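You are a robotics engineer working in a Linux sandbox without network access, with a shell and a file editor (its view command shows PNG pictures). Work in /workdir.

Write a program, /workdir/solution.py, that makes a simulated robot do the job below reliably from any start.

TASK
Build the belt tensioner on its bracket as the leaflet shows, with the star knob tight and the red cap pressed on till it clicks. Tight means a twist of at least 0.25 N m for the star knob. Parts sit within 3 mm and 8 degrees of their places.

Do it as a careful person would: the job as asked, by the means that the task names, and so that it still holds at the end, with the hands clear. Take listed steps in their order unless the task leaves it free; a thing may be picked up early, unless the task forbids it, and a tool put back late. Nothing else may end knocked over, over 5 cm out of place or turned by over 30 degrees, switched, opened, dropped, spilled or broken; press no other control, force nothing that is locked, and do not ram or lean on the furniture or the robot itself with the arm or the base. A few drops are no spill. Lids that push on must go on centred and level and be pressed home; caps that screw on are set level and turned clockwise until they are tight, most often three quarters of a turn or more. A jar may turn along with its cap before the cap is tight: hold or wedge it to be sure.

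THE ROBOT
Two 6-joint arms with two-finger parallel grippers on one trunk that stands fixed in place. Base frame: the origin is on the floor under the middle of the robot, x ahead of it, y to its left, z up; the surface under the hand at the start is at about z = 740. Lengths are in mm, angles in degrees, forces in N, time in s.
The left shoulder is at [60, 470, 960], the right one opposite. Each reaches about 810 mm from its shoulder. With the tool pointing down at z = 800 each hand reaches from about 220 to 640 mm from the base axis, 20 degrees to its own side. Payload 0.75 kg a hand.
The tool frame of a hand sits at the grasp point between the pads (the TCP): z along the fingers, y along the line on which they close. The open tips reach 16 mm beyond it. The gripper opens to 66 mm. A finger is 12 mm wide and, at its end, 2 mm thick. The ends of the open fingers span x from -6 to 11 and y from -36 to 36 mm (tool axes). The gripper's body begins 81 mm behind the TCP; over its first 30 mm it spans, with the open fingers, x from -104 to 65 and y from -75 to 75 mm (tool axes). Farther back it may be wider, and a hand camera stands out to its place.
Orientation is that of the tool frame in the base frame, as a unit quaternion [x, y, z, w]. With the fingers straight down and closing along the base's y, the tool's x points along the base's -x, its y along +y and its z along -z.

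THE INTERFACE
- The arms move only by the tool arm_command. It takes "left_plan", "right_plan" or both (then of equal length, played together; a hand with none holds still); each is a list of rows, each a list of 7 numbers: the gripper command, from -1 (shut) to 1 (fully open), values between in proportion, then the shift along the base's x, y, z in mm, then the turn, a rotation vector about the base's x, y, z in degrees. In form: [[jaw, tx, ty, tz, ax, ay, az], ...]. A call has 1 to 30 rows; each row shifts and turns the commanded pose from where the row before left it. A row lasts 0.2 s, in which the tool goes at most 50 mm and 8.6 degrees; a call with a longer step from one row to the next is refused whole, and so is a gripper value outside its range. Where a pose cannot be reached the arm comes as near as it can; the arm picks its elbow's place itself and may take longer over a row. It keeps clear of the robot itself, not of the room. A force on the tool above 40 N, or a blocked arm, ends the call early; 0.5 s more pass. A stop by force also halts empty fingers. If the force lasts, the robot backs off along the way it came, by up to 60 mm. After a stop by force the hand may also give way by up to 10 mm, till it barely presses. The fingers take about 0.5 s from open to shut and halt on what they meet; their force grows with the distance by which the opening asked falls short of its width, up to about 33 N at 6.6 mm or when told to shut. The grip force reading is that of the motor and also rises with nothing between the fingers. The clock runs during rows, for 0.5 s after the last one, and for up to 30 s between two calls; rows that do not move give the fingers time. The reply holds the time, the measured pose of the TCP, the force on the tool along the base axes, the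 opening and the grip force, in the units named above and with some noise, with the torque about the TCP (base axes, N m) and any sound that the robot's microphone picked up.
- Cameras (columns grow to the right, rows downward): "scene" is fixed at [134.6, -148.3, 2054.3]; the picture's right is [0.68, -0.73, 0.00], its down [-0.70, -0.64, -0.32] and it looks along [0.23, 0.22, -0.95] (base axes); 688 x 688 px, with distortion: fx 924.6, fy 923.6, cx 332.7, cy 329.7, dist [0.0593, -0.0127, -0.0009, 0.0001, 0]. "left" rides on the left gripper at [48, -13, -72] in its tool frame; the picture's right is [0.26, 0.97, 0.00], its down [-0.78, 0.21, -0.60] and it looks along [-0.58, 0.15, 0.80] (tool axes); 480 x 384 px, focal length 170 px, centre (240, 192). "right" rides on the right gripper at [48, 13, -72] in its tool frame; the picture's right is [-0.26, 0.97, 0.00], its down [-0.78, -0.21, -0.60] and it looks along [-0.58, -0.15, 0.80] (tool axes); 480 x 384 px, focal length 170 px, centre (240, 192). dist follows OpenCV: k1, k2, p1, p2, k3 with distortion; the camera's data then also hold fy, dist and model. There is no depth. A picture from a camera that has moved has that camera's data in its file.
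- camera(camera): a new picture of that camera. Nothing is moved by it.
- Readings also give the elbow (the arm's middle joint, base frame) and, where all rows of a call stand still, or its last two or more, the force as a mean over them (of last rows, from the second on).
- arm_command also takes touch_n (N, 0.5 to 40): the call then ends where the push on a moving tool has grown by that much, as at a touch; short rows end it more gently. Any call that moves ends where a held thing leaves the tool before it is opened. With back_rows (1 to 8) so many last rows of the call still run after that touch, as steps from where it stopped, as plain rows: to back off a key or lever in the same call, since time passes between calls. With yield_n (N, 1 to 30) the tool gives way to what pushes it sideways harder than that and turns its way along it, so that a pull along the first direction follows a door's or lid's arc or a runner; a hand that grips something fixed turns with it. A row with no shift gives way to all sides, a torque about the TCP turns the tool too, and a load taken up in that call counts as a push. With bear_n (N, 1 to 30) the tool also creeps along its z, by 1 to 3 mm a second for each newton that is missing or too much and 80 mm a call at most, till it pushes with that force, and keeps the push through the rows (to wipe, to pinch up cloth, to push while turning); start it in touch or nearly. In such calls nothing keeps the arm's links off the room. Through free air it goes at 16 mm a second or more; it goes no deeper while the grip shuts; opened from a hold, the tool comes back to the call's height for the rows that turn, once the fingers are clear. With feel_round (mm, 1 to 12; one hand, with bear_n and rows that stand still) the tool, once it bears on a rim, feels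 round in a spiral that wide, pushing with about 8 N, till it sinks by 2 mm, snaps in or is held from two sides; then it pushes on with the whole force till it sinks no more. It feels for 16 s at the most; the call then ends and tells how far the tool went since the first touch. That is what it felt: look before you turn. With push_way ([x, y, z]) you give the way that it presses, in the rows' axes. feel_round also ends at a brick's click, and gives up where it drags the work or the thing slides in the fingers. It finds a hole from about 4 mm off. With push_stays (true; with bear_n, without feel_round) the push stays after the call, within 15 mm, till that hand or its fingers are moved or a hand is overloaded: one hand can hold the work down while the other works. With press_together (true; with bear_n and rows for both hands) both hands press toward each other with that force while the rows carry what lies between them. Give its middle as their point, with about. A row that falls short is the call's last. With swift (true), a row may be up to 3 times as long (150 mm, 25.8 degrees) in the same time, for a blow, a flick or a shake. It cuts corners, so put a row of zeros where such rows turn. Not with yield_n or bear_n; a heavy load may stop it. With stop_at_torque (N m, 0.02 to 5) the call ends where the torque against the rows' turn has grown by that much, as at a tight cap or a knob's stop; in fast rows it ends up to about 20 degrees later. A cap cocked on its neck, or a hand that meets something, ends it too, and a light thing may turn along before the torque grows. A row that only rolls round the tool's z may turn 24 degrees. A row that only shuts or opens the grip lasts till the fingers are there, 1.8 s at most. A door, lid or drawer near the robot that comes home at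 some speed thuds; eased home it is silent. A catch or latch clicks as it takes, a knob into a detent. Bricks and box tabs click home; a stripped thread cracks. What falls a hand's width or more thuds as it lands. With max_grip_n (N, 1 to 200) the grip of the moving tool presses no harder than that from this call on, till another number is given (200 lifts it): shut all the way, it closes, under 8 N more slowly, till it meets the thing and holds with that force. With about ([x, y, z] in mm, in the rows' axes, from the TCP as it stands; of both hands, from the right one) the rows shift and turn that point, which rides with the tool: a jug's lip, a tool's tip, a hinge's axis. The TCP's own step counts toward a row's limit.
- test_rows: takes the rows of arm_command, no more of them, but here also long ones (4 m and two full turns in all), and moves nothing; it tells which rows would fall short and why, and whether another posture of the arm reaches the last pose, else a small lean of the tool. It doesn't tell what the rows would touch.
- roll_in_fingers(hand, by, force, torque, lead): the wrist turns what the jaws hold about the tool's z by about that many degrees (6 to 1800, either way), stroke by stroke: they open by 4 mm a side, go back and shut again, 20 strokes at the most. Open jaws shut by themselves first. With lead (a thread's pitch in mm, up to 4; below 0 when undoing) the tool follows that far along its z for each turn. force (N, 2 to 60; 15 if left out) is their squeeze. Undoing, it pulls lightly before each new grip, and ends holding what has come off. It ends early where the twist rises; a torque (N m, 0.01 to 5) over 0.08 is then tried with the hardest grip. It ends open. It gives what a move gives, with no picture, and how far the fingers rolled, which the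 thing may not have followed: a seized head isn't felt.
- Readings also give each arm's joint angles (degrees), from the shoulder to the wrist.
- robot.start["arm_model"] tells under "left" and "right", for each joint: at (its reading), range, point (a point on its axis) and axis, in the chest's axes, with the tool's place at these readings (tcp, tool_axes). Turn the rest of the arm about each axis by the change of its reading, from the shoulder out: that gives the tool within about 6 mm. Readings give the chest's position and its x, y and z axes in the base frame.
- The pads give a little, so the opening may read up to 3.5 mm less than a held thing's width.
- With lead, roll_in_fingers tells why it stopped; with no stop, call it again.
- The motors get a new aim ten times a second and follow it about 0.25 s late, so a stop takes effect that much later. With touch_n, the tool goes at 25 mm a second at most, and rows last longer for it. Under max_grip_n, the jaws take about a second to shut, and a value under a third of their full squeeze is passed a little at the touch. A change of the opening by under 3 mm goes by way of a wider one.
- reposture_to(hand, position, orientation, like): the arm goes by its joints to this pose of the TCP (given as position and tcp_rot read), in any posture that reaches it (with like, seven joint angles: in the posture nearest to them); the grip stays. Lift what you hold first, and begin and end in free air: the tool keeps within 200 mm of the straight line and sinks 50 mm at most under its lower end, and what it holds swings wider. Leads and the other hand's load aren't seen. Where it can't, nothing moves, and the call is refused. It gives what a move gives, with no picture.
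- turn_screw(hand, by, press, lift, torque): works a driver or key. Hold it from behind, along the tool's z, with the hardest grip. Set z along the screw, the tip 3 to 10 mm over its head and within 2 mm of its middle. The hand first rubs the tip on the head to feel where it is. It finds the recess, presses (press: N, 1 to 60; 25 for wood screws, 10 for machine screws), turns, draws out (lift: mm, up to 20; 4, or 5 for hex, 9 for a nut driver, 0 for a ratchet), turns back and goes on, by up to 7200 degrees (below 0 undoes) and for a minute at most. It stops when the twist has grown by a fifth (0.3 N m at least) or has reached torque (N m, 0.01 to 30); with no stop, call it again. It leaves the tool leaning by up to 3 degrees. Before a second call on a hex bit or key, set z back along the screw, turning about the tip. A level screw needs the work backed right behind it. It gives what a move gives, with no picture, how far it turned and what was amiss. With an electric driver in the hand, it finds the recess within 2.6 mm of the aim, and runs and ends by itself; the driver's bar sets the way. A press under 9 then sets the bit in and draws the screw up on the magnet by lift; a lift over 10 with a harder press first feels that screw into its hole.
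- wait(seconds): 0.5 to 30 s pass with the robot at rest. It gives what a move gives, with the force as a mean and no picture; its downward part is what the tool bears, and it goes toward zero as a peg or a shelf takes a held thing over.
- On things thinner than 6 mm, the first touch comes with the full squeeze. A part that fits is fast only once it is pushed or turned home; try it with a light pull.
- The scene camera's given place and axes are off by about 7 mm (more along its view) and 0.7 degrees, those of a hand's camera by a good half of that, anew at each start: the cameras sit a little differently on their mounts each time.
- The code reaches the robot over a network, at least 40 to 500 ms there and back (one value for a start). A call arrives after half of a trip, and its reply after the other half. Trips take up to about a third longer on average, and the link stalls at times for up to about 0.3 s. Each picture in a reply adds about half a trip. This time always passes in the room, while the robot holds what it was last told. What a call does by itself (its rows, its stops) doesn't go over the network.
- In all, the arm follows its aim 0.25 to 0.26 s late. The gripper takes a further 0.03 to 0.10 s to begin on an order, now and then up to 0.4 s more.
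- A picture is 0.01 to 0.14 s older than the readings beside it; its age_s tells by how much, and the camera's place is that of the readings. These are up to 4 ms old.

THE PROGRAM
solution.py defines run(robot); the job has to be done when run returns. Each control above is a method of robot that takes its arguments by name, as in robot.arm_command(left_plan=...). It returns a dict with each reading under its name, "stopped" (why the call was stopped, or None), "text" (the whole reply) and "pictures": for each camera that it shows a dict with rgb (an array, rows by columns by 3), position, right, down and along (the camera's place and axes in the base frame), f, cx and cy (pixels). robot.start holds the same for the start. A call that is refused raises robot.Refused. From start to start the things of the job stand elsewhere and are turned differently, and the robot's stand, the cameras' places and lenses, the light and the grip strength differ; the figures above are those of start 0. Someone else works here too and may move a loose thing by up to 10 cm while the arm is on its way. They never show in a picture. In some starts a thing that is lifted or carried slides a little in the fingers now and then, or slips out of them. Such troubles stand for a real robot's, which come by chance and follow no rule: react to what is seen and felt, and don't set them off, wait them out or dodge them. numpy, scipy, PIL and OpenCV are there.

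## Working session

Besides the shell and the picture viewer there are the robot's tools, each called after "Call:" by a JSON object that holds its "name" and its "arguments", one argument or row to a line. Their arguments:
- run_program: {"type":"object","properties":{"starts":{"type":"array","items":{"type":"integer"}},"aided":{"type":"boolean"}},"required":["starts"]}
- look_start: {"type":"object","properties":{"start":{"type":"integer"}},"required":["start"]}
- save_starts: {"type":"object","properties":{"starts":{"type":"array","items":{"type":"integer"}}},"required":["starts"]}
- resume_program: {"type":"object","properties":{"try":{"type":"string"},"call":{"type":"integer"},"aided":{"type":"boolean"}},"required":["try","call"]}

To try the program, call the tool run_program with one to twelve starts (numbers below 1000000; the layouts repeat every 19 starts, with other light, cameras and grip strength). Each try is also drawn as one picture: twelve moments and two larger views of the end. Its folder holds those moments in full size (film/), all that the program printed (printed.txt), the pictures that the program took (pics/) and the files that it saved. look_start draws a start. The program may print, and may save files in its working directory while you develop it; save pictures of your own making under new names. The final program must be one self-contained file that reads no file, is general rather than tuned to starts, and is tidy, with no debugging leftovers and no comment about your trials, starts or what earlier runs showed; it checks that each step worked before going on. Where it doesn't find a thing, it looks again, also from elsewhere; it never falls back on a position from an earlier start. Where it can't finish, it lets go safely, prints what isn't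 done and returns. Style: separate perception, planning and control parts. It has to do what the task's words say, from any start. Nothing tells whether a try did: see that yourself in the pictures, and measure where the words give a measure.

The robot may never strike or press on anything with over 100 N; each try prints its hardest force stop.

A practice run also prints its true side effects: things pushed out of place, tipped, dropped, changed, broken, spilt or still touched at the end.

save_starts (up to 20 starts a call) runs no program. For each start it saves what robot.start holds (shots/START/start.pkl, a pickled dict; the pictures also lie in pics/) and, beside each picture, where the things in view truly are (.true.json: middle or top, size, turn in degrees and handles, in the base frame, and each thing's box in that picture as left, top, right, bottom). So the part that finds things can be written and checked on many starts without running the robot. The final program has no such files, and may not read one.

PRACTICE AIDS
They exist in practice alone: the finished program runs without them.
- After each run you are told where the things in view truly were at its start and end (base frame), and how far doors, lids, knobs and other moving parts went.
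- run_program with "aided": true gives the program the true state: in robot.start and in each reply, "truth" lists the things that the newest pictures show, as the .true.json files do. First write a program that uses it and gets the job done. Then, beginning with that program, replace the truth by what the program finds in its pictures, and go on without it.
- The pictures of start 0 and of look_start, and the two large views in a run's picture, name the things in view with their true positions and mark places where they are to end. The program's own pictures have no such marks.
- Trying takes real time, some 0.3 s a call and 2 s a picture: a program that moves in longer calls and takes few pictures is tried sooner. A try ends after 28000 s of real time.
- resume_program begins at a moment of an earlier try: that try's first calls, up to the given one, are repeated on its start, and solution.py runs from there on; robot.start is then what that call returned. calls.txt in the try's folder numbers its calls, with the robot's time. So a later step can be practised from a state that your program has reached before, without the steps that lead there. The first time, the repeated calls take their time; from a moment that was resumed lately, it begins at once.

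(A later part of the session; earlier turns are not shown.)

```bash
cd /workdir && cat src/40_pictures.py src/45_edges.py
```

```text
# =====================================================================================
# Perception: cameras, and finding things by colour
# =====================================================================================

LIGHT, GREEN, RED, BLUE, GOLD, WHITE = range(6)
CHANNELS = np.array([(0.299, 0.587, 0.114), (-0.5, 1.0, -0.5), (1.0, -1.0, 0.0),
                     (-1.0, 0.0, 0.9), (1.0, 0.0, -0.6), (1.0, 0.0, 0.0)], np.float32)
BENCH_COLOUR = np.array([125.0, 160.0, 130.0], np.float32)


@dataclass
class Camera:
    frame: np.ndarray
    focal: np.ndarray
    centre: np.ndarray
    distortion: np.ndarray = None

    @classmethod
    def of(cls, shot):
        axes = Rotation.from_matrix(np.array([shot["right"], shot["down"], shot["along"]]).T)
        return cls(pose(shot["position"], axes.as_matrix()),
                   np.array([shot["f"], shot.get("fy", shot["f"])]),
                   np.array([shot["cx"], shot["cy"]]) - 0.5, shot.get("dist"))

    @property
    def eye(self):
        return self.frame[:3, 3]

    def depth(self, points):
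        return (points - self.eye) @ self.frame[:3, 2]

    def project(self, points):
        local = (points - self.eye) @ self.frame[:3, :3]
        flat = local[..., :2] / np.maximum(local[..., 2:], 1.0)
        if self.distortion is not None:
            square = np.minimum((flat ** 2).sum(-1, keepdims=True), 1.5)
            flat = flat * (1 + self.distortion[0] * square + self.distortion[1] * square ** 2)
        return flat * self.focal + self.centre

    def slide(self, point, z):
        """The point moved along its line of sight to the height z."""
        return self.eye + (point - self.eye) * (z - self.eye[2]) / (point[2] - self.eye[2])


class Picture:
    def __init__(self, shot):
        self.rgb = np.asarray(shot["rgb"], np.float32)
        self.channels = [np.ascontiguousarray(self.rgb @ weights) for weights in CHANNELS]
        self.size = np.array(self.rgb.shape[1::-1])
        self.camera = Camera.of(shot)

    def cover(self, hulls, margin):
        """The mask of the pixels that convex sets of points hide, widened by a margin."""
        mask = np.zeros(self.rgb.shape[:2], np.uint8)
        for points in hulls:
            points = points[self.camera.depth(points) > 5.0]
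            if len(points) > 2:
                corners = np.clip(self.camera.project(points), -4000, 4000).round().astype(np.int32)
                cv2.fillConvexPoly(mask, cv2.convexHull(corners), 1)
        return cv2.dilate(mask, disc(margin)) > 0


def disc(radius):
    return cv2.getStructuringElement(cv2.MORPH_ELLIPSE, (2 * radius + 1, 2 * radius + 1))


@dataclass
class Patch:
    """A patch of one colour on the bench."""
    centre: np.ndarray
    sides: tuple
    yaw: float
    area: float
    cells: tuple
    on_bench: float  # the share of its surroundings that is bare bench or bracket


class PlanView:
    """A picture laid flat on the bench and sorted into the colours of the parts."""
    CELL, LEVEL = 1.25, BENCH + PLATE_TOP

    def __init__(self, picture, area=WORK_AREA, hidden=None):
        self.camera, self.corner = picture.camera, np.array([area[0], area[2]])
        x, y = np.meshgrid(np.arange(area[0], area[1], self.CELL),
                           np.arange(area[2], area[3], self.CELL), indexing="ij")
        self.points = np.dstack([x, y, np.full_like(x, self.LEVEL)])
        pixels = self.camera.project(self.points).astype(np.float32)
        rgb = cv2.GaussianBlur(cv2.remap(picture.rgb, pixels, None, cv2.INTER_LINEAR), (0, 0), 0.6)
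        shown = np.ones(picture.rgb.shape[:2], np.uint8) if hidden is None else (~hidden).astype(np.uint8)
        self.seen = cv2.remap(shown, pixels, None, cv2.INTER_NEAREST) > 0
        sample = picture.rgb[::4, ::4].reshape(-1, 3) if hidden is not None else rgb[self.seen][::7]
        greenish = sample[(sample @ CHANNELS[GREEN] > 0.1 * sample[:, 1]) & (sample[:, 1] > 95)]
        if len(greenish):
            rgb *= BENCH_COLOUR / np.median(greenish, axis=0)
        red, green, blue = cv2.split(rgb)
        self.light = rgb @ CHANNELS[LIGHT]
        self.red = self.seen & (red > 1.22 * green) & (green - blue < 0.2 * red) & (red > 90)
        self.gold = self.seen & (green - blue > 0.24 * red) & (red > 0.97 * green) & (red > 70)
        self.blue = self.seen & (blue > 1.6 * red) & (blue > 1.15 * green) & (blue > 70)
        self.dark = self.seen & (rgb.max(-1) < 100)
        self.green = self.seen & (green > 1.11 * red) & (green > 1.08 * blue) & ~self.dark
        self.grey = self.seen & ~(self.red | self.gold | self.blue | self.dark | self.green)
        self.white = self.grey & (self.light > 180)
        self.ground = self.green.copy()

    def patches(self, mask, smallest, largest, opening=0):
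        mask = ndimage.binary_fill_holes(cv2.morphologyEx(mask.astype(np.uint8), cv2.MORPH_CLOSE, disc(1)))
        labels, _ = ndimage.label(cv2.morphologyEx(mask.astype(np.uint8), cv2.MORPH_OPEN, disc(opening)))
        for number, box in enumerate(ndimage.find_objects(labels), 1):
            box = tuple(slice(max(0, span.start - 10), span.stop + 10) for span in box)
            inside = (labels[box] == number).astype(np.uint8)
            area = inside.sum() * self.CELL ** 2
            if not smallest <= area <= largest:
                continue
            round_it = (cv2.dilate(inside, disc(9)) > cv2.dilate(inside, disc(5))) & self.seen[box]
            cells = np.argwhere(inside) + (box[0].start, box[1].start)
            centre, (first, second), yaw = cv2.minAreaRect(cells.astype(np.float32))
            yield Patch(np.r_[self.corner + self.CELL * np.array(centre), self.LEVEL],
                        tuple(self.CELL * (side + 1) for side in sorted((first, second))),
                        yaw if first > second else yaw + 90.0, area, tuple(cells.T),
                        self.ground[box][round_it].sum() / max(1, round_it.sum()))

    def bracket(self):
        """The bracket's frame, or None."""
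        for patch in self.patches(self.grey, 12000, 20000, opening=25):
            if abs(patch.sides[0] - 91) < 9 and abs(patch.sides[1] - 172) < 12 and patch.on_bench > 0.4:
                return pose((patch.centre[0], patch.centre[1] - np.mean(PLATE_Y), BENCH))
        return None

    def parts(self, bracket):
        """The loose parts in view, those that stand out most clearly first."""
        x, y, _ = np.moveaxis(self.points - bracket[:3, 3], -1, 0)
        plate = (abs(x) < PLATE_X[1] + 3) & (y > PLATE_Y[0] - 3) & (y < PLATE_Y[1] + 3)
        self.ground = self.green | (plate & self.grey)
        white = self.white
        if (plate & self.grey).any():
            white = white & ~(plate & (self.light < 1.15 * np.median(self.light[plate & self.grey])))
        found = [(ARM, 10.0, patch) for patch in self.patches(self.blue, 2500, 9000)]
        found += [(BUSH, 6.0, patch) for patch in self.patches(self.gold, 350, 1800)]
        for patch in self.patches(self.red, 150, 1400):
            core = np.linalg.norm(self.points[patch.cells] - patch.centre, axis=1) < 6.0
            solid = core.any() and self.red[patch.cells][core].mean() > 0.8
            found.append((CAP, 9.0, patch) if solid else (BEARING, 10.0, patch))
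        for patch in self.patches(self.dark, 150, 2600, opening=3):
            found.append((KNOB, 17.0, patch) if patch.sides[0] > 28.5 else (SPACER, 5.0, patch))
        for patch in self.patches(white, 500, 7000, opening=6):
            if self.red[patch.cells].mean() < 0.08:
                found.append((IDLER, 25.0, patch) if patch.sides[0] > 46 else (WASHER, 8.0, patch))
        found.sort(key=lambda entry: -entry[2].on_bench)
        return [self._part(*entry) for entry in found if self._plausible(*entry)]

    def _plausible(self, kind, level, patch):
        scale = (self.camera.eye[2] - BENCH - level) / (self.camera.eye[2] - self.LEVEL)
        width = 27.0 if kind is BEARING else 2 * kind.radius
        span = ARM_X[1] - ARM_X[0] if kind is ARM else width
        return (patch.on_bench > 0.4 and -7 < scale * patch.sides[0] - width < 12
                and -0.2 * span < scale * patch.sides[1] - span < 22)

    def _part(self, kind, level, patch):
        frame = pose(np.r_[self.camera.slide(patch.centre, BENCH + level)[:2], BENCH], rot_z(patch.yaw))
        if kind is not ARM:
            return Part(kind, frame)

        def darkness(candidate):
            hole = self.camera.slide(candidate[:3, 3] + ARM_THICKNESS * UP, self.LEVEL)
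            return -self.light[np.linalg.norm(self.points - hole, axis=-1) < 8.0].sum()

        ways = [frame @ pose(rotation=rot_z(yaw)) @ pose((-np.mean(ARM_X), 0, 0)) for yaw in (0, 180)]
        return Part(kind, max(ways, key=darkness))
# =====================================================================================
# Perception: measuring things by their edges
#
# An edge sample is a row of ten numbers: a point, the way the edge runs, the way its
# colour channel rises across it, and that channel.
# =====================================================================================

EDGE_NOISE = 0.5  # pixels, for one sample
FAINTEST_EDGE = np.array([7.0, 2.5, 5.0, 5.0, 5.0, 5.0])  # grey levels per pixel, by channel


def line_edge(start, end, rising, channel, count):
    start, span = np.array(start, float), np.subtract(end, start)
    shares = (np.arange(count)[:, None] + 0.5) / count
    return np.c_[start + span * shares, np.tile(np.r_[span / length(span), rising, channel], (count, 1))]


def ring_edge(centre, radius, rising, channel, count, lobes=0.0):
    """A level ring, perhaps with six lobes; rising is +1 where the channel rises outward."""
    angles = np.linspace(0.0, 2 * math.pi, count, endpoint=False)[:, None]
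    spokes = np.hstack([np.cos(angles), np.sin(angles), 0 * angles])
    radii = radius + lobes * np.cos(6 * angles)
    along = np.cross(UP, spokes) - spokes * 6 * lobes * np.sin(6 * angles) / radii
    return np.c_[centre + radii * spokes, along, rising * np.cross(along, UP), np.full(count, channel)]


def facing(edges, eye):
    """Which samples of an anticlockwise upper rim have their wall turned toward the eye."""
    return ((eye - edges[:, :3]) * np.cross(edges[:, 3:6], UP)).sum(1) > 0


def outline(rim, bottom, eye):
    """The silhouette of an upright prism, given its upper rim."""
    edges = rim.copy()
    edges[facing(rim, eye), 2] = bottom
    return edges


def beside_post(edges, eye, x, y, radius, top):
    """The samples that an upright post does not hide."""
    start, sight = edges[:, :2] - (x, y), eye - edges[:, :3]
    nearest = -(start * sight[:, :2]).sum(1) / ((sight[:, :2] ** 2).sum(1) + 1e-9)
    share = np.clip(nearest, 0.0, np.maximum(0.0, (top - edges[:, 2]) / sight[:, 2]))
    return edges[np.linalg.norm(start + share[:, None] * sight[:, :2], axis=1) > radius + 1.0]


def box_rim(xs, ys, z, rising, channel, step=4.0, margin=1.5):
    corners = np.array([(xs[0], ys[0], z), (xs[1], ys[0], z), (xs[1], ys[1], z), (xs[0], ys[1], z)])
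    sides = []
    for start, end in zip(corners, np.roll(corners, -1, axis=0)):
        along = (end - start) / length(end - start)
        sides.append(line_edge(start + margin * along, end - margin * along, rising * np.cross(along, UP),
                               channel, max(4, round(length(end - start) / step))))
    return np.vstack(sides)


def bracket_edges(eye):
    plate = box_rim(PLATE_X, PLATE_Y, PLATE_TOP - 1.4, 1, GREEN, margin=5.0)
    label = box_rim((-40.7, -29.35), (-77.2, -12.85), PLATE_TOP + 0.2, -1, LIGHT, step=3.2)
    bolts = [ring_edge((x, y, 12.9), 4.76, -1, LIGHT, 18) for x in (-34.05, 34.05) for y in (-119.05, 29.05)]
    collar = ring_edge((0.0, -PIN_AT, COLLAR_TOP), 6.8, -1, LIGHT, 24)
    stud = ring_edge((0.0, 0.0, STUD_TOP), 2.9, -1, LIGHT, 12)
    return np.vstack([plate[~facing(plate, eye)], label, collar, stud] + bolts)


D = dict(b_r=16.0, b_f=5.5, b_s=9.5, b_h=6.0, b_z=19.0, b_t=8.9,
         a_x0=-19.0, a_x1=108.0, a_y=17.05, a_t=13.6, a_h=10.25, a_p=42.0, a_pr=3.35, a_a=90.0, a_z=62.2, a_ar=4.5,
         w_r=16.3, w_z=8.0, w_h=4.58, k_r=17.6, k_l=1.85, k_z=21.0, k_b=12.0, k_h=4.1, s_r=9.5, s_z=10.0, s_h=6.4,
         e_r=15.6, e_o=13.0, e_i=9.0, e_h=6.35, e_z=10.6, e_y=10.6, i_r=28.0, i_z=30.0, i_p=16.3, c_r=13.0, c_z=15.0)


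def bush_edges(eye):
    flange = ring_edge(D['b_f'] * UP, D['b_r'], -1, GOLD, 48)
    sleeve = ring_edge(D['b_z'] * UP, D['b_t'], -1, GOLD, 36)
    return np.vstack([beside_post(flange, eye, 0.0, 0.0, D['b_s'], D['b_z']), sleeve[facing(sleeve, eye)],
                      ring_edge(D['b_z'] * UP, D['b_h'], 1, LIGHT, 28)])


def arm_edges(eye):
    bar = outline(box_rim((D['a_x0'], D['a_x1']), (-D['a_y'], D['a_y']), D['a_t'], -1, BLUE, step=2.5), 0.0, eye)
    holes = [ring_edge((0.0, 0.0, D['a_t']), D['a_h'], 1, LIGHT, 28),
             ring_edge((D['a_p'], 0.0, D['a_t']), D['a_pr'], 1, LIGHT, 10)]
    return np.vstack([beside_post(np.vstack([bar] + holes), eye, AXLE_AT, 0.0, 6.0, ARM.height),
                      ring_edge((D['a_a'], 0.0, D['a_z']), D['a_ar'], -1, LIGHT, 20)])


def washer_edges(eye):
    return np.vstack([ring_edge(D['w_z'] * UP, D['w_r'], -1, WHITE, 48), ring_edge(D['w_z'] * UP, D['w_h'], 1, LIGHT, 24)])


def knob_edges(eye):
    return np.vstack([outline(ring_edge(D['k_z'] * UP, D['k_r'], 1, LIGHT, 72, lobes=D['k_l']), D['k_b'], eye),
                      ring_edge(23.0 * UP, D['k_h'], 1, LIGHT, 18)])


def spacer_edges(eye):
    return np.vstack([outline(ring_edge(D['s_z'] * UP, D['s_r'], 1, LIGHT, 40), 0.0, eye),
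                      ring_edge(D['s_z'] * UP, D['s_h'], 1, LIGHT, 24)])


def see_through(radius, top, eye):
    """The bright opening of a dark part's bore, once the part is off the bench."""
    edges = ring_edge(top * UP, radius, -1, LIGHT, 24)
    edges[~facing(edges, eye), 2] = 0.0
    sight = eye - edges[:, :3]
    crossing = edges[:, :3] + sight * (top - 2 * edges[:, 2:3]) / sight[:, 2:]
    return edges[np.linalg.norm(crossing[:, :2], axis=1) < radius]


def lifted_knob_edges(eye):
    return np.vstack([knob_edges(eye)[:72], see_through(D['k_h'], KNOB.height, eye)])


def lifted_spacer_edges(eye):
    return np.vstack([spacer_edges(eye)[:40], see_through(D['s_h'], SPACER.height, eye)])


def bearing_edges(eye):
    return np.vstack([ring_edge(10.0 * UP, D['e_r'], -1, WHITE, 36), ring_edge(D['e_z'] * UP, D['e_o'], -1, RED, 36),
                      ring_edge(D['e_y'] * UP, D['e_i'], 1, RED, 28), ring_edge(10.0 * UP, D['e_h'], 1, LIGHT, 24)])


def idler_edges(eye):
    return np.vstack([ring_edge(D['i_z'] * UP, D['i_r'], -1, WHITE, 64), ring_edge(D['i_z'] * UP, D['i_p'], 1, LIGHT, 48)])


def cap_edges(eye):
    return outline(ring_edge(D['c_z'] * UP, D['c_r'], -1, RED, 56), 0.0, eye)


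EDGES_OF = {BUSH: bush_edges, ARM: arm_edges, WASHER: washer_edges, KNOB: knob_edges,
            SPACER: spacer_edges, BEARING: bearing_edges, IDLER: idler_edges, CAP: cap_edges}


LIFTED_EDGES_OF = {**EDGES_OF, KNOB: lifted_knob_edges, SPACER: lifted_spacer_edges}


class Trace:
    """Edge samples as a camera would show them."""

    def __init__(self, picture, camera, edges, hidden=None):
        pixels = camera.project(edges[:, :3])
        shown = (camera.depth(edges[:, :3]) > 10.0) & ((pixels > 4) & (pixels < picture.size - 5)).all(1)
        if hidden is not None:
            columns, rows = pixels[shown].round().astype(int).T
            shown[shown] = ~hidden[rows, columns]
        self.picture, self.points, self.pixels = picture, edges[shown, :3], pixels[shown]
        self.channels = edges[shown, 9].astype(int)
        along, rising = (camera.project(self.points + 0.1 * edges[shown, first:first + 3]) - self.pixels
                         for first in (3, 6))
        self.along = along / (np.linalg.norm(along, axis=1, keepdims=True) + 1e-9)
        normals = self.along[:, ::-1] * (1, -1)
        self.normals = normals * np.sign((normals * rising).sum(1, keepdims=True))

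    def search(self, reach):
        """How far along its normal the picture shows each sample, and whether it does."""
        steps = np.arange(-reach - 2, reach + 2.01, 0.5)
        profiles = np.zeros((len(self.pixels), len(steps)))
        for channel, aside in itertools.product(np.unique(self.channels), (-1, 0, 1)):
            chosen = self.channels == channel
            places = (self.pixels + aside * self.along)[chosen, None] + steps[:, None] * self.normals[chosen, None]
            profiles[chosen] += cv2.remap(self.picture.channels[channel], places.astype(np.float32), None,
                                          cv2.INTER_CUBIC, borderMode=cv2.BORDER_REPLICATE) / 3
        slopes = (profiles[:, 4:] - profiles[:, :-4] + profiles[:, 3:-1] - profiles[:, 1:-3]) / 3
        before, middle, after, steps = slopes[:, :-2], slopes[:, 1:-1], slopes[:, 2:], steps[3:-3]
        merit = np.where((middle >= before) & (middle > after), middle * np.exp(-0.5 * (steps / reach) ** 2), 0)
        best = np.arange(len(merit)), merit.argmax(1)
        bend = np.minimum(before[best] - 2 * middle[best] + after[best], -1e-6)
        return (steps[best[1]] + 0.25 * (before[best] - after[best]) / bend,
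                (merit[best] > 0) & (middle[best] > FAINTEST_EDGE[self.channels]))

    def best_shift(self, slopes, span):
        """The merit and the size of the shift within the span that matches the picture best."""
        merit = np.zeros((2 * span + 1, 2 * span + 1), np.float32)
        for (column, row), normal, channel in zip(self.pixels.round().astype(int), self.normals, self.channels):
            window = slopes[channel][row:row + 2 * span + 1, column:column + 2 * span + 1]
            merit += np.maximum(0.0, window @ normal) ** 2
        return merit.max(), np.array(np.unravel_index(merit.argmax(), merit.shape))[::-1] - span


class EdgeFit:
    """Finds the unknowns at which a model's edges lie on those of a picture.

    model(eye) gives the edge samples; view(unknowns) gives the camera in the model's frame.
    Beforehand the unknowns are zero, with the given covariance.
    """

    def __init__(self, picture, hidden, model, view, covariance):
        self.picture, self.hidden, self.model, self.view = picture, hidden, model, view
        self.prior = self.covariance = covariance
        self.unknowns = np.zeros(len(covariance))
        self.shown = self.matched = 0

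    @property
    def support(self):
        """The share of the samples in view that the picture bears out."""
        return self.matched / max(self.shown, 1)

    def _trace(self, unknowns, hidden):
        camera = self.view(unknowns)
        return Trace(self.picture, camera, self.model(camera.eye), hidden)

    def _jacobian(self, unknowns, points):
        here = self.view(unknowns).project(points)
        return np.dstack([(self.view(unknowns + step).project(points) - here) / 1e-3
                          for step in 1e-3 * np.eye(len(unknowns))])

    def sweep(self, span, trials=None):
        """Sets the unknowns roughly, by sliding each trial across the picture."""
        trials = [self.unknowns] if trials is None else trials
        traces = [self._trace(trial, None) for trial in trials]
        slopes = {}
        for channel in set(np.concatenate([trace.channels for trace in traces])):
            slope = np.dstack(np.gradient(cv2.GaussianBlur(self.picture.channels[channel], (0, 0), 1.5))[::-1])
            slope /= np.linalg.norm(slope, axis=2, keepdims=True) + 0.8 * FAINTEST_EDGE[channel]
            slopes[channel] = np.pad(slope * ~self.hidden[..., None], ((span, span), (span, span), (0, 0)))
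        shifts = [trace.best_shift(slopes, span) for trace in traces]
        best = int(np.argmax([merit for merit, _ in shifts]))
        if shifts[best][0] > 0:
            jacobian = self._jacobian(trials[best], traces[best].points).reshape(-1, len(self.unknowns))
            wanted = np.tile(shifts[best][1], len(traces[best].points))
            self.unknowns = trials[best] + np.linalg.solve(
                jacobian.T @ jacobian + np.linalg.inv(self.prior), jacobian.T @ wanted)
        return self

    def refine(self, reaches=(5, 3, 2, 2)):
        """Robust least squares on the edges found within ever smaller reaches."""
        count = len(self.unknowns)
        information = np.eye(count + 1) / 0.3 ** 2  # the last unknown: how far glare moves all edges
        information[:count, :count] = np.linalg.inv(self.prior)
        for reach in reaches:
            trace = self._trace(self.unknowns, self.hidden)
            self.shown, self.matched = len(trace.points), 0
            if self.shown < 6:
                break
            offsets, found = trace.search(reach)
            offsets = offsets[found]
            jacobian = np.einsum("ij,ijk->ik", trace.normals, self._jacobian(self.unknowns, trace.points))
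            jacobian = np.c_[jacobian[found], np.ones(len(offsets))]
            misses = offsets
            for _ in range(5):
                weighted = jacobian.T / (1 + (misses / (0.25 * reach)) ** 2) / EDGE_NOISE ** 2
                covariance = np.linalg.inv(weighted @ jacobian + information)
                step = covariance @ (weighted @ offsets - information[:, :count] @ self.unknowns)
                misses = offsets - jacobian @ step
            self.unknowns, self.covariance = self.unknowns + step[:count], covariance[:count, :count]
            self.matched = int((abs(misses) < 0.8).sum())
        return self
```

```bash
cd /workdir && cat src/50_calibration.py src/55_sight.py
```

```text
# =====================================================================================
# Perception: where a hand and its camera really are
# =====================================================================================


def gravity_loads(joints):
    """How much of its greatest load by gravity each joint bears."""
    upper, fore, hand = np.sin(np.radians([joints[1] + 11.0, joints[1] + joints[2],
                                           joints[1] + joints[2] + joints[4]]))
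    return np.array([0.0, 0.55 * upper + 0.35 * fore + 0.1 * hand, 0.8 * fore + 0.2 * hand, 0.0, hand, 0.0])


class Calibration:
    """The errors of one arm's readings and of its camera, learnt from pictures."""
    OFFSET, SAG, MOUNT, LENS, BASE, STRAY = (slice(0, 6), slice(6, 12), slice(12, 18), slice(18, 21),
                                             slice(21, 24), slice(24, 30))
    SPREAD = np.r_[[0.7, 0.7, 0.8, 3.0, 1.2, 3.0], [0.4] * 6, [3.5] * 3, [0.35] * 3, [1.5, 0.5, 0.5],
                   [20.0, 20.0, 1.0], [0.2] * 3, [0.07] * 3]

    def __init__(self, linkage, camera):
        self.linkage, self.lens = linkage, camera
        self.errors = np.zeros(len(self.SPREAD))
        self.covariance = np.diag(self.SPREAD ** 2)

    def _bent(self, joints, errors):
        return joints + errors[self.OFFSET] + errors[self.SAG] * gravity_loads(joints)

    def tool(self, joints, errors=None):
        """The true pose of the tool at the given readings."""
        errors = self.errors if errors is None else errors
        tool = self.linkage.tool(self._bent(joints, errors))
        return nudged(shifted(tool, errors[self.BASE]), errors[self.STRAY])

    def joints(self, tool):
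        """The readings at which the tool truly has the given pose, or None."""
        bent = self.linkage.joints(shifted(nudged(tool, -self.errors[self.STRAY]), -self.errors[self.BASE]))
        if bent is None:
            return None
        joints = bent - self.errors[self.OFFSET]
        return wrapped(joints - self.errors[self.SAG] * gravity_loads(joints))

    def camera(self, tool, errors=None):
        """The hand's camera, with the tool at the given pose."""
        errors = self.errors if errors is None else errors
        lens = errors[self.LENS]
        return Camera(tool @ nudged(self.linkage.mount, errors[self.MOUNT]),
                      self.lens.focal + lens[0], self.lens.centre + lens[1:])

    def _adopt(self, fit, support, matched):
        if fit.support < support or fit.matched < matched:
            return False
        self.errors, self.covariance = self.errors + fit.unknowns, fit.covariance
        return True

    def learn_from_fingers(self, picture, gap):
        def model(eye):
            edges = []
            for side in (-1, 1):
                y = side * gap / 2
                edges.append(line_edge((8.03, y + side * 3.46, 13.0), (13.62, y + side * 14.91, -14.0),
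                                       (1, 0, 0), LIGHT, 16))
                if side * (y - eye[1]) > 3.0:
                    edges.append(line_edge((-2.76, y + side * 0.19, 14.0), (-16.06, y + side * 3.76, -24.0),
                                           (0, -side, 0), LIGHT, 16))
                    edges.append(line_edge((-1.5, y + side * 0.07, 15.37), (5.5, y - side * 0.24, 15.37),
                                           (0, -side, 0), LIGHT, 6))
            return np.vstack(edges)

        fit = EdgeFit(picture, picture.cover([], 0), model,
                      lambda step: self.camera(np.eye(4), self.errors + step), self.covariance)
        return self._adopt(fit.sweep(16).refine((8, 5, 3, 2, 2)), 0.6, 30)

    def learn_from_bracket(self, picture, hidden, joints, bracket):
        self.errors[self.STRAY] = 0.0
        self.covariance[self.STRAY] = self.covariance[:, self.STRAY] = 0.0
        self.covariance[self.STRAY, self.STRAY] = np.diag(self.SPREAD[self.STRAY] ** 2)

        def view(step):
            errors = self.errors + step
            return self.camera(inverse(bracket) @ self.tool(joints, errors), errors)

        fit = EdgeFit(picture, hidden, bracket_edges, view, self.covariance)
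        if self.covariance[self.BASE, self.BASE].max() > 12.0 ** 2:
            shoulder, roll = np.eye(len(self.errors))[[1, 5]]
            fit.sweep(55, [a * shoulder + b * roll for a in (-1.2, 0, 1.2) for b in (-7, -3.5, 0, 3.5, 7)])
        else:
            fit.sweep(10)
        return self._adopt(fit.refine((7, 5, 3, 2, 2)), 0.6, 45)
# =====================================================================================
# Perception: what is known of the bench, and what a hand's picture adds to it
# =====================================================================================


class Bench:
    """The bracket, the loose parts and those already mounted."""

    def __init__(self):
        self.bracket = None
        self.loose = []
        self.mounted = []

    def others(self, *left_out):
        return [part for part in self.loose + self.mounted if part not in left_out]

    def posts(self, *left_out):
        """Upright cylinders (x, y, radius, top) that enclose everything on the bench."""
        posts = [(*apply(part.frame, (x, y, 0.0))[:2], radius, part.position[2] + top)
                 for part in self.others(*left_out) for x, y, radius, top in part.cylinders()]
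        if self.bracket is not None:
            plate = [(x, y, 20.0, PLATE_TOP + 3) for x in (-30, 0, 30) for y in np.linspace(-115, 25, 6)]
            posts += [(*self.bracket[:2, 3] + (x, y), radius, BENCH + top) for x, y, radius, top in
                      plate + [(0.0, 0.0, 6.0, STUD_TOP), (0.0, -PIN_AT, 7.0, PIN_TOP)]]
        return np.array(posts).reshape(-1, 4)


class Sight:
    """One picture of a hand's camera."""

    def __init__(self, picture, calibration, joints, gap):
        self.picture, self.calibration, self.joints, self.gap = picture, calibration, joints, gap
        self._place_camera()

    def _place_camera(self):
        self.tool = self.calibration.tool(self.joints)
        self.picture.camera = self.calibration.camera(self.tool)

    def hidden(self, parts=(), margin=2):
        hulls = [hull for part in parts for hull in part.hulls()]
        return self.picture.cover(finger_hulls(self.tool, self.gap) + hulls, margin)

    def gauge_fingers(self):
        seen = self.calibration.learn_from_fingers(self.picture, self.gap)
        self._place_camera()
        return seen

    def gauge_bracket(self, bracket, hiding=()):
        seen = self.calibration.learn_from_bracket(self.picture, self.hidden(hiding, 4), self.joints, bracket)
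        self._place_camera()
        return seen

    def measure(self, part, spread, span=0, yaws=(0.0,), hiding=()):
        """The part's frame as the picture shows it, or None; spread is how far off it may be."""
        camera, pivot = self.picture.camera, part.middle + part.kind.grip_height * UP

        def view(step):
            return replace(camera, frame=inverse(nudged(part.frame, step, pivot)) @ camera.frame)

        spread = np.array(spread, float)
        models = LIFTED_EDGES_OF if part.position[2] > BENCH + 15 else EDGES_OF
        fit = EdgeFit(self.picture, self.hidden(hiding), models[part.kind], view,
                      np.diag(spread ** 2) if spread.ndim == 1 else spread @ spread.T)
        if span:
            fit.sweep(span, [np.r_[np.zeros(5), yaw] for yaw in yaws])
        fit.refine()
        return nudged(part.frame, fit.unknowns, pivot) if fit.support > 0.55 and fit.matched > 18 else None

    def survey(self, bracket):
        """The loose parts that show round the hand."""
        x, y = self.tool[:2, 3]
        area = (max(WORK_AREA[0], x - 170), min(WORK_AREA[1], x + 170), y - 170, y + 170)
        return PlanView(self.picture, area, self.hidden(margin=4)).parts(bracket)
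```

```bash
cd /workdir && cat src/60_planning.py src/70_control.py src/80_job.py
```

```text
# =====================================================================================
# Planning
# =====================================================================================

JOINT_LOW = np.array([-75.0, -60.0, 24.0, -100.0, 13.0, -171.0])
JOINT_HIGH = np.array([100.0, 67.0, 160.0, 100.0, 120.0, 171.0])
JOINT_EASE = np.array([5.0, 5.0, 22.0, 25.0, 14.0, 10.0])  # closer than this to a limit costs
PARK = np.array([-10.0, -10.0, 100.0, 0.0, 90.0])
RAISE = np.array([0.0, -1.0, 0.3, 0.0, 0.7, 0.0])  # lifts the hand by about 8 mm
LEANS = (0, 8, 15, 21, 27, 32, 36, -10, -20, -30, -38, -44)
BEST_LEAN = 24.0  # the camera looks straight down on the fingertips
LOOK_HEIGHT = 50.0


def clearance(points, posts):
    """The least distance of any of the points from the posts."""
    if not len(posts):
        return math.inf
    aside = np.linalg.norm(points[:, None, :2] - posts[:, :2], axis=2) - posts[:, 2]
    return float(np.maximum(aside, points[:, None, 2] - posts[:, 3]).min())


def posture_cost(joints):
    """Zero for an easy posture, infinite for one that the arm cannot take."""
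    if joints is None:
        return math.inf
    margins = np.minimum(joints - JOINT_LOW, JOINT_HIGH - joints)
    return math.inf if margins.min() < 0 else 3 * float((np.maximum(0, 1 - margins / JOINT_EASE) ** 2).sum())


def crowding_cost(tool, gap, posts):
    """Zero where the hand has ample room, infinite where it would touch something."""
    body = apply(tool, BODY_POINTS)
    room = min(clearance(apply(tool, hand_points(gap)), posts), clearance(body, posts) - 4,
               body[:, 2].min() - BENCH - 4)
    return math.inf if room < 2 else 4 * max(0.0, 1 - room / 14) ** 2


def opening_for(kind):
    return min(FULL_GAP, kind.grip_width + 18.0)


@dataclass
class Grip:
    """A way to hold a part: yaw is the tool's turn in the part's frame."""
    hand: "Hand"
    kind: Kind
    lean: float
    yaw: float

    def tool(self, frame):
        point = np.array([ARM_GRIP_AT if self.kind is ARM else 0.0, 0.0, self.kind.grip_height])
        return frame @ tool_at(point, self.lean, self.yaw, self.kind.grip_depth)

    def rate(self, frame, posts, rise):
        """The cost of holding the part at that frame and of coming down to it, and the joints."""
        tool = self.tool(frame)
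        joints = self.hand.calibration.joints(tool)
        cost = posture_cost(joints)
        if cost < math.inf:
            above = self.hand.calibration.joints(shifted(tool, rise * UP))
            cost += 0.3 * posture_cost(above)
            if cost < math.inf and abs(above - joints).max() < 60:
                return cost + crowding_cost(tool, opening_for(self.kind), posts), joints
        return math.inf, joints


@dataclass
class Transfer:
    grip: Grip
    goal: np.ndarray
    cost: float


def grip_yaws(kind):
    return {ARM: range(0, 360, 180), KNOB: range(0, 360, 60)}.get(kind, range(0, 360, 12))


def best_transfer(hands, part, goal, pick_posts, goal_posts, rise):
    """The cheapest way to carry a part to its goal in one grip, or None."""
    best, yaws = None, grip_yaws(part.kind)
    for hand, lean in itertools.product(hands, LEANS):
        toll = (abs(lean - BEST_LEAN) / 30) ** 1.5 + (0.0 if hand.at_work else 0.3)
        if best and toll > best.cost:
            continue
        grips = [Grip(hand, part.kind, lean, yaw) for yaw in yaws]
        picks = [(*grip.rate(part.frame, pick_posts, LOOK_HEIGHT), grip) for grip in grips]
        picks = [pick for pick in picks if pick[0] < math.inf]
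        if not picks:
            continue
        if part.kind is not ARM:
            grips = [Grip(hand, part.kind, lean, yaw) for yaw in grip_yaws(BUSH)]
        places = [(*grip.rate(goal, goal_posts, rise), grip) for grip in grips]
        for (first, start, grip), (second, end, placed) in itertools.product(picks, places):
            if second < math.inf and (part.kind is not ARM or placed is grip):
                cost = toll + first + 1.5 * second + abs(end - start).max() / 250
                if not best or cost < best.cost:
                    best = Transfer(grip, goal @ pose(rotation=rot_z(placed.yaw - grip.yaw)), cost)
    return best


def free_spots(part, posts):
    """Frames on bare bench where the part could be put down, the roomiest and handiest first."""
    spots = []
    for x, y in itertools.product(np.arange(290.0, 520.0, 25.0), np.arange(-300.0, 301.0, 25.0)):
        for yaw in range(0, 360, 30) if part.kind is ARM else (0,):
            frame = pose((x, y, BENCH), rot_z(yaw)) @ pose((-ARM_GRIP_AT if part.kind is ARM else 0, 0, 0))
            feet = np.array([apply(frame, (cx, cy, 0.0)) for cx, cy, _, _ in part.cylinders()])
            room = clearance(feet, posts) - part.kind.radius
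            if room > 22:
                spots.append((room, frame))
    return spots


def plan_transfer(hands, bench, part, goal, rise):
    """The next carry that brings a part nearer its goal: straight there, or to a spot on the bench."""
    pick_posts = bench.posts(part)
    goal_posts = pick_posts[(np.linalg.norm(pick_posts[:, :2] - goal[:2, 3], axis=1) > 4)
                            & (pick_posts[:, 3] > goal[2, 3] + 12)]
    best = best_transfer(hands, part, goal, pick_posts, goal_posts, rise)
    if best and best.cost < 3.0:
        return best
    spots = free_spots(part, pick_posts)
    nearest = [min(hands, key=lambda hand: hand.distance(place)) for place in (part.middle, goal[:3, 3])]

    def awkwardness(spot):
        middle = Part(part.kind, spot[1]).middle
        return sum(((hand.distance(middle) - 540) / 70) ** 2 for hand in nearest) - min(spot[0], 50) / 10

    for _, spot in sorted(spots, key=awkwardness)[:90 if part.kind is ARM else 6]:
        onward = best_transfer(hands, Part(part.kind, spot), goal, pick_posts, goal_posts, rise)
        if not onward or (best and onward.cost + 1.5 > best.cost):
            continue
        first = best_transfer(hands, part, spot, pick_posts, pick_posts, LOOK_HEIGHT)
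        if first and (not best or 0.6 * first.cost + onward.cost + 1.5 < best.cost):
            best = replace(first, cost=0.6 * first.cost + onward.cost + 1.5)
    return best


def plan_route(hand, goal, posts):
    """Joint waypoints that take the hand, and what it holds, over everything to the goal."""
    points = hand_points(FULL_GAP)
    if hand.held:
        points = np.vstack([points] + Part(hand.held.kind, hand.hold).hulls())

    def room(joints):
        placed = apply(hand.calibration.tool(joints), points)
        return min(clearance(placed, posts), placed[:, 2].min() - BENCH)

    far = abs(goal - hand.joints).max() > 8
    wanted = 45.0 if far else min(20.0, room(hand.joints) - 1, room(goal) - 1)
    count = int(abs(goal - hand.joints).max() / 4) + 3
    for first, last in sorted(itertools.product((0, 4, 8, 13, 19), repeat=2), key=sum):
        route = [hand.joints + first * RAISE, goal + last * RAISE, goal]
        if all(room(joints) >= wanted for joints in np.linspace(route[0], route[1], count)):
            break
    return route


def plan_view(hand, point, posts, lean=BEST_LEAN, aside=None):
    """Joints for an easy posture with the fingertips at a point, or None."""
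    outward = heading(point - hand.linkage.shoulder)
    options = []
    for tilt, turned in itertools.product(LEANS, range(-180, 180, 15)):
        tool = tool_at(point, tilt, outward + turned)
        joints = hand.calibration.joints(tool)
        cost = posture_cost(joints)
        if cost < math.inf:
            detour = abs(joints - hand.joints).max() / 200 if aside is None else abs(wrapped(turned - aside)) / 30
            options.append((cost + detour + abs(tilt - lean) / 15 + crowding_cost(tool, FULL_GAP, posts), joints))
    cost, joints = min(options, key=lambda option: option[0], default=(math.inf, None))
    return joints if cost < math.inf else None
# =====================================================================================
# Control
# =====================================================================================

DROOP = np.array([0.0, 1.4, 0.7, 0.0, 0.3, 0.0])  # how far joints hang behind their command
STICTION = np.array([0.08, 0.85, 0.3, 0.12, 0.2, 0.12])  # and how far friction holds them back
TAKE_UP = np.array([0.12, 0.15, 0.45, 0.4, 0.5, 0.4])  # the turn over which friction builds up
ROW_SHIFT, ROW_TURN, MOST_ROWS = 46.0, 8.2, 30


class Trouble(Exception):
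    """A step did not work."""


class Hand:
    """One arm with its gripper and camera. Moves are queued as rows and then sent."""

    def __init__(self, robot, name):
        self.robot, self.name = robot, name
        shoulder = np.add(robot.start["arm_model"][name]["point"][1], robot.start["chest position"])
        self.linkage = Linkage(shoulder.round())
        self.calibration = Calibration(self.linkage, Camera.of(robot.start["pictures"][name]))
        self.calibrated = self.pressing = False
        self.at_work = True
        self.held = self.hold = None  # the part in the fingers, and its frame in the tool's
        self.jaw, self.rows = 1.0, []
        self.misreading, self.drag, self.bias = np.zeros(6), np.zeros(6), np.zeros(6)
        self._read(robot.start)
        self._assume_command()

    @property
    def tool(self):
        return self.calibration.tool(self.joints)

    def distance(self, point):
        return length((point - self.linkage.shoulder)[:2])

    def _read(self, reply):
        self.reading = pose(reply[f"{self.name}_position"],
                            Rotation.from_quat(reply[f"{self.name}_tcp_rot"]).as_matrix())
        self.gap = reply[f"{self.name}_finger_gap"]
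        self.joints = np.delete(reply[f"{self.name}_joint angles"], 2)
        self._locate()

    def _locate(self):
        joints = self.linkage.joints(nudged(self.reading, self.misreading))
        if joints is not None and abs(joints - self.joints).max() < 10:
            self.joints = joints
        if not self.pressing:
            self.aim = self.joints
        if self.held:
            self.held.frame = self.tool @ self.hold

    def _lead(self, joints):
        return joints - DROOP * gravity_loads(joints) + STICTION * self.drag

    def _assume_command(self):
        self.aim, self.drag = self.joints, np.zeros(6)
        self.command = self._lead(self.joints) + self.bias

    def look(self):
        picture = Picture(self.robot.camera(camera=self.name)["pictures"][self.name])
        self.misreading = difference(picture.camera.frame @ inverse(self.linkage.mount), self.reading)
        self._locate()
        return Sight(picture, self.calibration, self.joints, self.gap)

    def _queue_command(self, command, pace):
        for count in itertools.count(1):
            tools = [self.linkage.tool(joints) for joints in np.linspace(self.command, command, count + 1)]
            steps = np.array([difference(after, before) for before, after in zip(tools, tools[1:])])
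            if (np.linalg.norm(steps.reshape(-1, 2, 3), axis=2) < (pace, ROW_TURN)).all():
                break
        if abs(steps).max() > 0.001:
            self.rows += [[self.jaw, *step] for step in steps.tolist()]
            self.command = command

    def queue(self, joints, pace=ROW_SHIFT):
        """Queues a move to the given joint readings, first taking up the joints' friction."""
        if not self.rows and not self.pressing:
            self.bias = self.command - self._lead(self.joints)
        self.drag = np.clip(self.drag + (joints - self.aim) / TAKE_UP, -1.0, 1.0)
        self._queue_command(self._lead(self.aim) + self.bias, ROW_SHIFT)
        self._queue_command(self._lead(joints) + self.bias, pace)
        self.aim = joints

    def queue_line(self, tool, pace=ROW_SHIFT):
        """Queues a straight move of the tool."""
        start = self.calibration.tool(self.aim)
        way = difference(tool, start)
        count = int(max(length(way[:3]) / 25, length(way[3:]) / 8)) + 1
        route = [self.calibration.joints(nudged(start, way * step / count)) for step in range(1, count + 1)]
        if any(joints is None or abs(joints[5]) > 174.5 or abs(joints - self.aim).max() > 120 for joints in route):
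            raise Trouble("the hand cannot go straight there")
        for joints in route:
            self.queue(joints, pace)

    def queue_gap(self, gap, rows=1):
        self.jaw = float(np.clip(2 * gap / FULL_GAP - 1, -1.0, 1.0))
        self.queue_rest(rows)

    def queue_rest(self, rows):
        self.rows += [[self.jaw] + [0.0] * 6 for _ in range(rows)]

    def send(self, **options):
        """Plays the queued rows and gives the last reply."""
        if not self.rows:
            self.queue_rest(1)
        rows, self.rows = self.rows, []
        for first in range(0, len(rows), MOST_ROWS):
            reply = self.robot.arm_command(**{f"{self.name}_plan": rows[first:first + MOST_ROWS]}, **options)
            self._read(reply)
            if reply["stopped"] or any("out of reach" in key for key in reply):
                self._assume_command()
                break
        return reply

    def travel(self, joints, posts):
        for waypoint in plan_route(self, joints, posts):
            self.queue(waypoint)
        self.send()
        if abs(joints - self.joints).max() > 6:
            raise Trouble(f"the {self.name} arm was stopped on its way")

    def settle(self, tool, tolerance, pace=ROW_SHIFT, tries=4):
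        """Moves straight to a pose, again and again till the tool is there."""
        for _ in range(tries):
            self.queue_line(tool, pace)
            self.send()
            if length(tool[:3, 3] - self.tool[:3, 3]) < tolerance:
                return True
        return False

    def trim(self, tool, point):
        """A small move that brings a point of the tool over its place, by the least sticky joints."""
        here = self.tool
        at = pose(point)
        jacobian = np.array([difference(self.calibration.tool(self.joints + step) @ at, here @ at) / 0.01
                             for step in 0.01 * np.eye(6)]).T
        weights = 1 / np.array([0.05, 0.05, 2.0, 1.0, 1.0, 1.0]) ** 2
        reluctance = np.diag(1 / np.array([1.0, 0.03, 1.0, 0.05, 0.05, 0.05]) ** 2)
        change = np.linalg.solve(jacobian.T * weights @ jacobian + reluctance,
                                 jacobian.T * weights @ difference(tool @ at, here @ at))
        self.queue(self.joints + change, 2.0)
        self.send()
# =====================================================================================
# The job
# =====================================================================================

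AXLE_TOP = COLLAR_TOP + ARM.height


@dataclass(frozen=True)
class Step:
    """A part goes down a post; the heights are those of its foot over the bench."""
    kind: Kind
    on_axle: bool
    seat: float
    let_go: float

    @property
    def entry(self):
        return AXLE_TOP if self.on_axle else STUD_TOP


STEPS = (Step(BUSH, False, 10.0, 10.0), Step(ARM, False, 15.5, 15.5), Step(WASHER, False, 29.7, 29.7),
         Step(KNOB, False, 37.7, 39.0), Step(SPACER, True, 29.0, 29.0), Step(BEARING, True, 39.0, 39.0),
         Step(IDLER, True, 39.0, 39.0), Step(BEARING, True, 59.0, 68.0), Step(CAP, True, 69.0, 69.0))


class Job:
    def __init__(self, robot):
        self.robot = robot
        self.hands = [Hand(robot, name) for name in ("left", "right")]
        self.bench = Bench()

    def park(self, hand):
        if hand.at_work:
            hand.queue_gap(FULL_GAP, 0)
            hand.travel(np.r_[PARK, hand.joints[5]], self.bench.posts())
            hand.at_work = False

    def engage(self, hand):
        for other in self.hands:
            if other is not hand:
                self.park(other)
        hand.at_work = True
        if not hand.calibrated:
            self.calibrate(hand)

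    def survey(self):
        for hand in self.hands:
            self.park(hand)
        view = PlanView(Picture(self.robot.camera(camera="scene")["pictures"]["scene"]))
        if self.bench.bracket is None:
            self.bench.bracket = view.bracket()
        self.bench.loose = view.parts(self.bench.bracket)
        note('bracket', self.bench.bracket[:3, 3], [(p.kind.name, p.middle[:2]) for p in self.bench.loose])

    def calibrate(self, hand):
        bracket, posts = self.bench.bracket, self.bench.posts()
        middle = apply(bracket, (0.0, np.mean(PLATE_Y), 0.0))
        inward = np.r_[(hand.linkage.shoulder - middle)[:2], 0.0] / hand.distance(middle)
        beyond = max(0.0, hand.distance(middle) - 660.0)
        seen = 0
        for back, height, lean, aside, gap in ((30.0, 100.0, -15.0, 180.0, 34.0), (20.0, 80.0, 27.0, 60.0, FULL_GAP),
                                               (60.0, 150.0, 20.0, 20.0, 48.0), (0.0, 70.0, 27.0, 20.0, FULL_GAP)):
            joints = plan_view(hand, middle + (beyond + back) * inward + height * UP, posts, lean, aside)
            if joints is None:
                continue
            hand.queue_gap(gap, 0)
            hand.travel(joints, posts)
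            sight = hand.look()
            fingers = sight.gauge_fingers()
            seen += sight.gauge_bracket(bracket, self.bench.mounted) and fingers
            note('calibrate', hand.name, fingers, seen, joints, hand.joints - joints, FITS[-1]['matched'], FITS[-1]['shown'])
        note(hand.calibration.errors)
        if seen < 2:
            raise Trouble(f"the {hand.name} hand does not see the bracket")
        hand.calibrated = True

    def locate(self, hand, part, span):
        yaws = {KNOB: (-15.0, 0.0, 15.0, 30.0), ARM: (-5.0, 0.0, 5.0)}.get(part.kind, (0.0,))
        spread = (15.0, 15.0, 1.0, 0.2, 0.2, 20.0 if part.kind.symmetry else 0.01)
        frame = hand.look().measure(part, spread, span, yaws)
        note('locate', part.kind.name, FITS[-1]['matched'], FITS[-1]['shown'], None if frame is None else (frame[:3, 3], difference(frame, part.frame)), truth_of(part.kind.name))
        if frame is None:
            self.bench.loose.remove(part)
            raise Trouble(f"the {part.kind.name} is not where it was seen")
        part.frame = pose(frame[:3, 3], rot_z(heading(frame[:3, 0])))

    def check_hold(self, hand, sight):
        frame = sight.measure(hand.held, (3.0, 3.0, 1.5, 2.0, 2.0, 3.0 if hand.held.kind.symmetry else 0.01), 12)
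        note('hold', FITS[-1]['matched'], FITS[-1]['shown'], None if frame is None else difference(frame, hand.held.frame), FITS[-1]['sd'])
        if frame is None:
            raise Trouble(f"the {hand.held.kind.name} is not in the fingers")
        hand.hold, hand.held.frame = inverse(sight.tool) @ frame, frame

    def pick(self, part, grip):
        hand, posts = grip.hand, self.bench.posts()
        hand.queue_gap(FULL_GAP, 0)
        above = (ARM_THICKNESS if part.kind is ARM else part.kind.height) - part.kind.grip_height + part.kind.grip_depth + 12
        hand.travel(hand.calibration.joints(shifted(grip.tool(part.frame), above * UP)), posts)
        self.locate(hand, part, 12)
        hand.queue_gap(opening_for(part.kind), 0)
        tool = grip.tool(part.frame)
        hand.queue_line(shifted(tool, (above - 5) * UP))
        hand.settle(tool, 1.6, pace=10)
        note('at grip', difference(hand.tool, tool))
        hold = inverse(hand.tool) @ part.frame
        hand.queue_gap(0.0, 2)
        hand.send()
        note('closed', hand.gap, ROBOT.last[hand.name + '_gripper_force'], difference(hand.tool, tool))
        if abs(hand.gap - part.kind.grip_width + 1.5) > 5:
            raise Trouble(f"the fingers missed the {part.kind.name}")
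        hand.held, hand.hold = part, hold
        self.bench.loose.remove(part)
        hand.queue_line(shifted(tool, 35 * UP), 15)
        hand.send()
        self.check_hold(hand, hand.look())

    def tool_for(self, hand, goal, height):
        return shifted(goal, (BENCH + height - goal[2, 3]) * UP) @ inverse(hand.hold)

    def release(self, hand, rise):
        part = hand.held
        hand.held = None
        hand.queue(hand.joints)
        hand.queue_gap(opening_for(part.kind), 2)
        hand.queue_line(shifted(hand.tool, rise * UP), 15)
        hand.queue_gap(FULL_GAP)
        hand.send()
        hand.pressing = False
        hand.aim = hand.joints

    def put_down(self, hand, spot):
        part = hand.held
        hand.travel(hand.calibration.joints(self.tool_for(hand, spot, 20.0)), self.bench.posts())
        hand.settle(self.tool_for(hand, spot, 6.0), 3.0)
        hand.queue_line(self.tool_for(hand, spot, -4.0), 4)
        hand.pressing = True
        hand.send()
        note('put down', part.position)
        self.release(hand, 40.0)
        part.frame = pose(np.r_[part.position[:2], BENCH], rot_z(heading(part.frame[:3, 0])))
        self.bench.loose.insert(0, part)

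    def place_of(self, step):
        if step.on_axle:
            arm = next(part for part in self.bench.mounted if part.kind is ARM)
            x, y, _ = apply(arm.frame, (AXLE_AT, 0.0, ARM.height))
        else:
            x, y, _ = self.bench.bracket[:3, 3]
        return pose((x, y, BENCH + step.seat), rot_z(ARM_YAW))

    def take_aim(self, hand, step):
        sight = hand.look()
        seen = sight.gauge_bracket(self.bench.bracket, self.bench.mounted + [hand.held])
        note('bracket', seen, FITS[-1]['matched'], FITS[-1]['shown'], difference(sight.tool @ hand.hold, hand.held.frame))
        hand.held.frame = sight.tool @ hand.hold
        self.check_hold(hand, sight)
        if step.on_axle:
            arm = next(part for part in self.bench.mounted if part.kind is ARM)
            frame = sight.measure(arm, (1.0, 1.0, 0.3, 0.2, 0.2, 1.0), hiding=self.bench.mounted[2:] + [hand.held])
            note('arm', FITS[-1]['matched'], FITS[-1]['shown'], None if frame is None else difference(frame, arm.frame))
            if frame is not None:
                arm.frame = frame

    def lower(self, hand, goal, entry, floor):
        part = hand.held
        level = shifted(hand.tool, np.r_[goal[:2, 3], 0.0] - part.position)
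        steer, stalls = 0.4 * (part.position[:2] - goal[:2, 3]), 0
        for _ in range(30):
            before, off = part.position[2], length(goal[:2, 3] - part.position[:2])
            if before < floor + (4.0 if stalls else 1.5) or stalls > 5:
                break
            stride = 14.0 if before < entry - 5 and not stalls else 3.0 if before > entry + 1.5 and off > 1.0 else 8.0
            centre = np.r_[steer, max(before - stride, floor - 4.5) - 0.5 * stalls]
            hand.queue_line(shifted(level, centre), 3)
            hand.pressing = True
            if stalls:
                for angle in range(0, 360, 60):
                    hand.queue_line(shifted(level, centre + rot_z(angle)[:, 0] * (0.4 + 0.4 * stalls)))
                hand.queue_line(shifted(level, centre))
            hand.send()
            steer = np.clip(steer + 0.5 * (goal[:2, 3] - part.position[:2]), -4.0, 4.0)
            stalls = stalls + 1 if before - part.position[2] < 1.0 and stride > 3 else 0
            note('down', centre[2] - goal[2, 3], difference(part.frame, goal), ROBOT.last[hand.name + '_force'])

    def seat(self, hand, step, goal):
        part = hand.held
        hand.travel(hand.calibration.joints(self.tool_for(hand, goal, step.entry + 20)), self.bench.posts())
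        self.take_aim(hand, step)
        goal = pose(self.place_of(step)[:3, 3], goal[:3, :3])
        hand.settle(self.tool_for(hand, goal, step.entry + 7), 5.0, pace=6)
        self.take_aim(hand, step)
        goal = pose(self.place_of(step)[:3, 3], goal[:3, :3])
        note('off', difference(part.frame, goal))
        snapshot('aligned')
        self.lower(hand, goal, BENCH + step.entry, BENCH + step.let_go)
        if part.kind in (KNOB, CAP):
            self.take_aim(hand, step)
            note(truth_of(part.kind.name))
            raise Trouble('stop')
        snapshot('down')
        self.finish(hand, step, goal)

    def finish(self, hand, step, goal):
        part = hand.held
        if part.position[2] > BENCH + step.let_go + 5:
            raise Trouble("stuck")
        self.release(hand, step.entry - step.let_go + 20)
        part.frame = goal
        self.bench.mounted.append(part)
        inward = np.r_[(hand.linkage.shoulder - part.middle)[:2], 0.0] / hand.distance(part.middle)
        hand.travel(plan_view(hand, np.r_[part.middle[:2], BENCH + 115] + 100 * inward, self.bench.posts(), 20.0), self.bench.posts())
        sight = hand.look()
        sight.gauge_bracket(self.bench.bracket, self.bench.mounted)
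        frame = sight.measure(part, (0.5, 0.5, 5, 5 if part.kind is ARM else 1, 1, 3 if part.kind.symmetry else 0.01), 8)
        note('seated', FITS[-1]['matched'], FITS[-1]['shown'], None if frame is None else difference(frame, goal), truth_of(part.kind.name))
        if frame is not None and part.kind is ARM:
            part.frame = frame

    def fetch(self, step):
        """Gets the step's part into a hand that can mount it; gives the hand and the part's goal."""
        for _ in range(5):
            if not any(part.kind is step.kind for part in self.bench.loose):
                self.survey()
            part = next(part for part in self.bench.loose if part.kind is step.kind)
            rise = step.entry + 18 - step.seat
            transfer = plan_transfer(self.hands, self.bench, part, self.place_of(step), rise)
            hand = transfer.grip.hand
            note('plan', step.kind.name, hand.name, transfer.grip.lean, transfer.grip.yaw, transfer.goal[:3, 3], transfer.cost)
            self.engage(hand)
            transfer = plan_transfer(self.hands, self.bench, part, self.place_of(step), rise)
            hand = transfer.grip.hand
            self.engage(hand)
            hand.travel(hand.calibration.joints(shifted(transfer.grip.tool(part.frame), LOOK_HEIGHT * UP)), self.bench.posts())
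            try:
                self.locate(hand, part, 40)
            except Trouble:
                continue
            transfer = plan_transfer(self.hands, self.bench, part, self.place_of(step), rise)
            note('plan', step.kind.name, hand.name, transfer.grip.lean, transfer.grip.yaw, transfer.goal[:3, 3], transfer.cost)
            if transfer.grip.hand is not hand:
                continue
            self.pick(part, transfer.grip)
            if transfer.goal[2, 3] > BENCH + 1:
                return hand, transfer.goal
            self.put_down(hand, transfer.goal)

    def run(self):
        if self.bench.bracket is None:
            self.survey()
        for step in STEPS[len(self.bench.mounted):]:
            snapshot(step.kind.name)
            hand, goal = self.fetch(step)
            self.seat(hand, step, goal)
```

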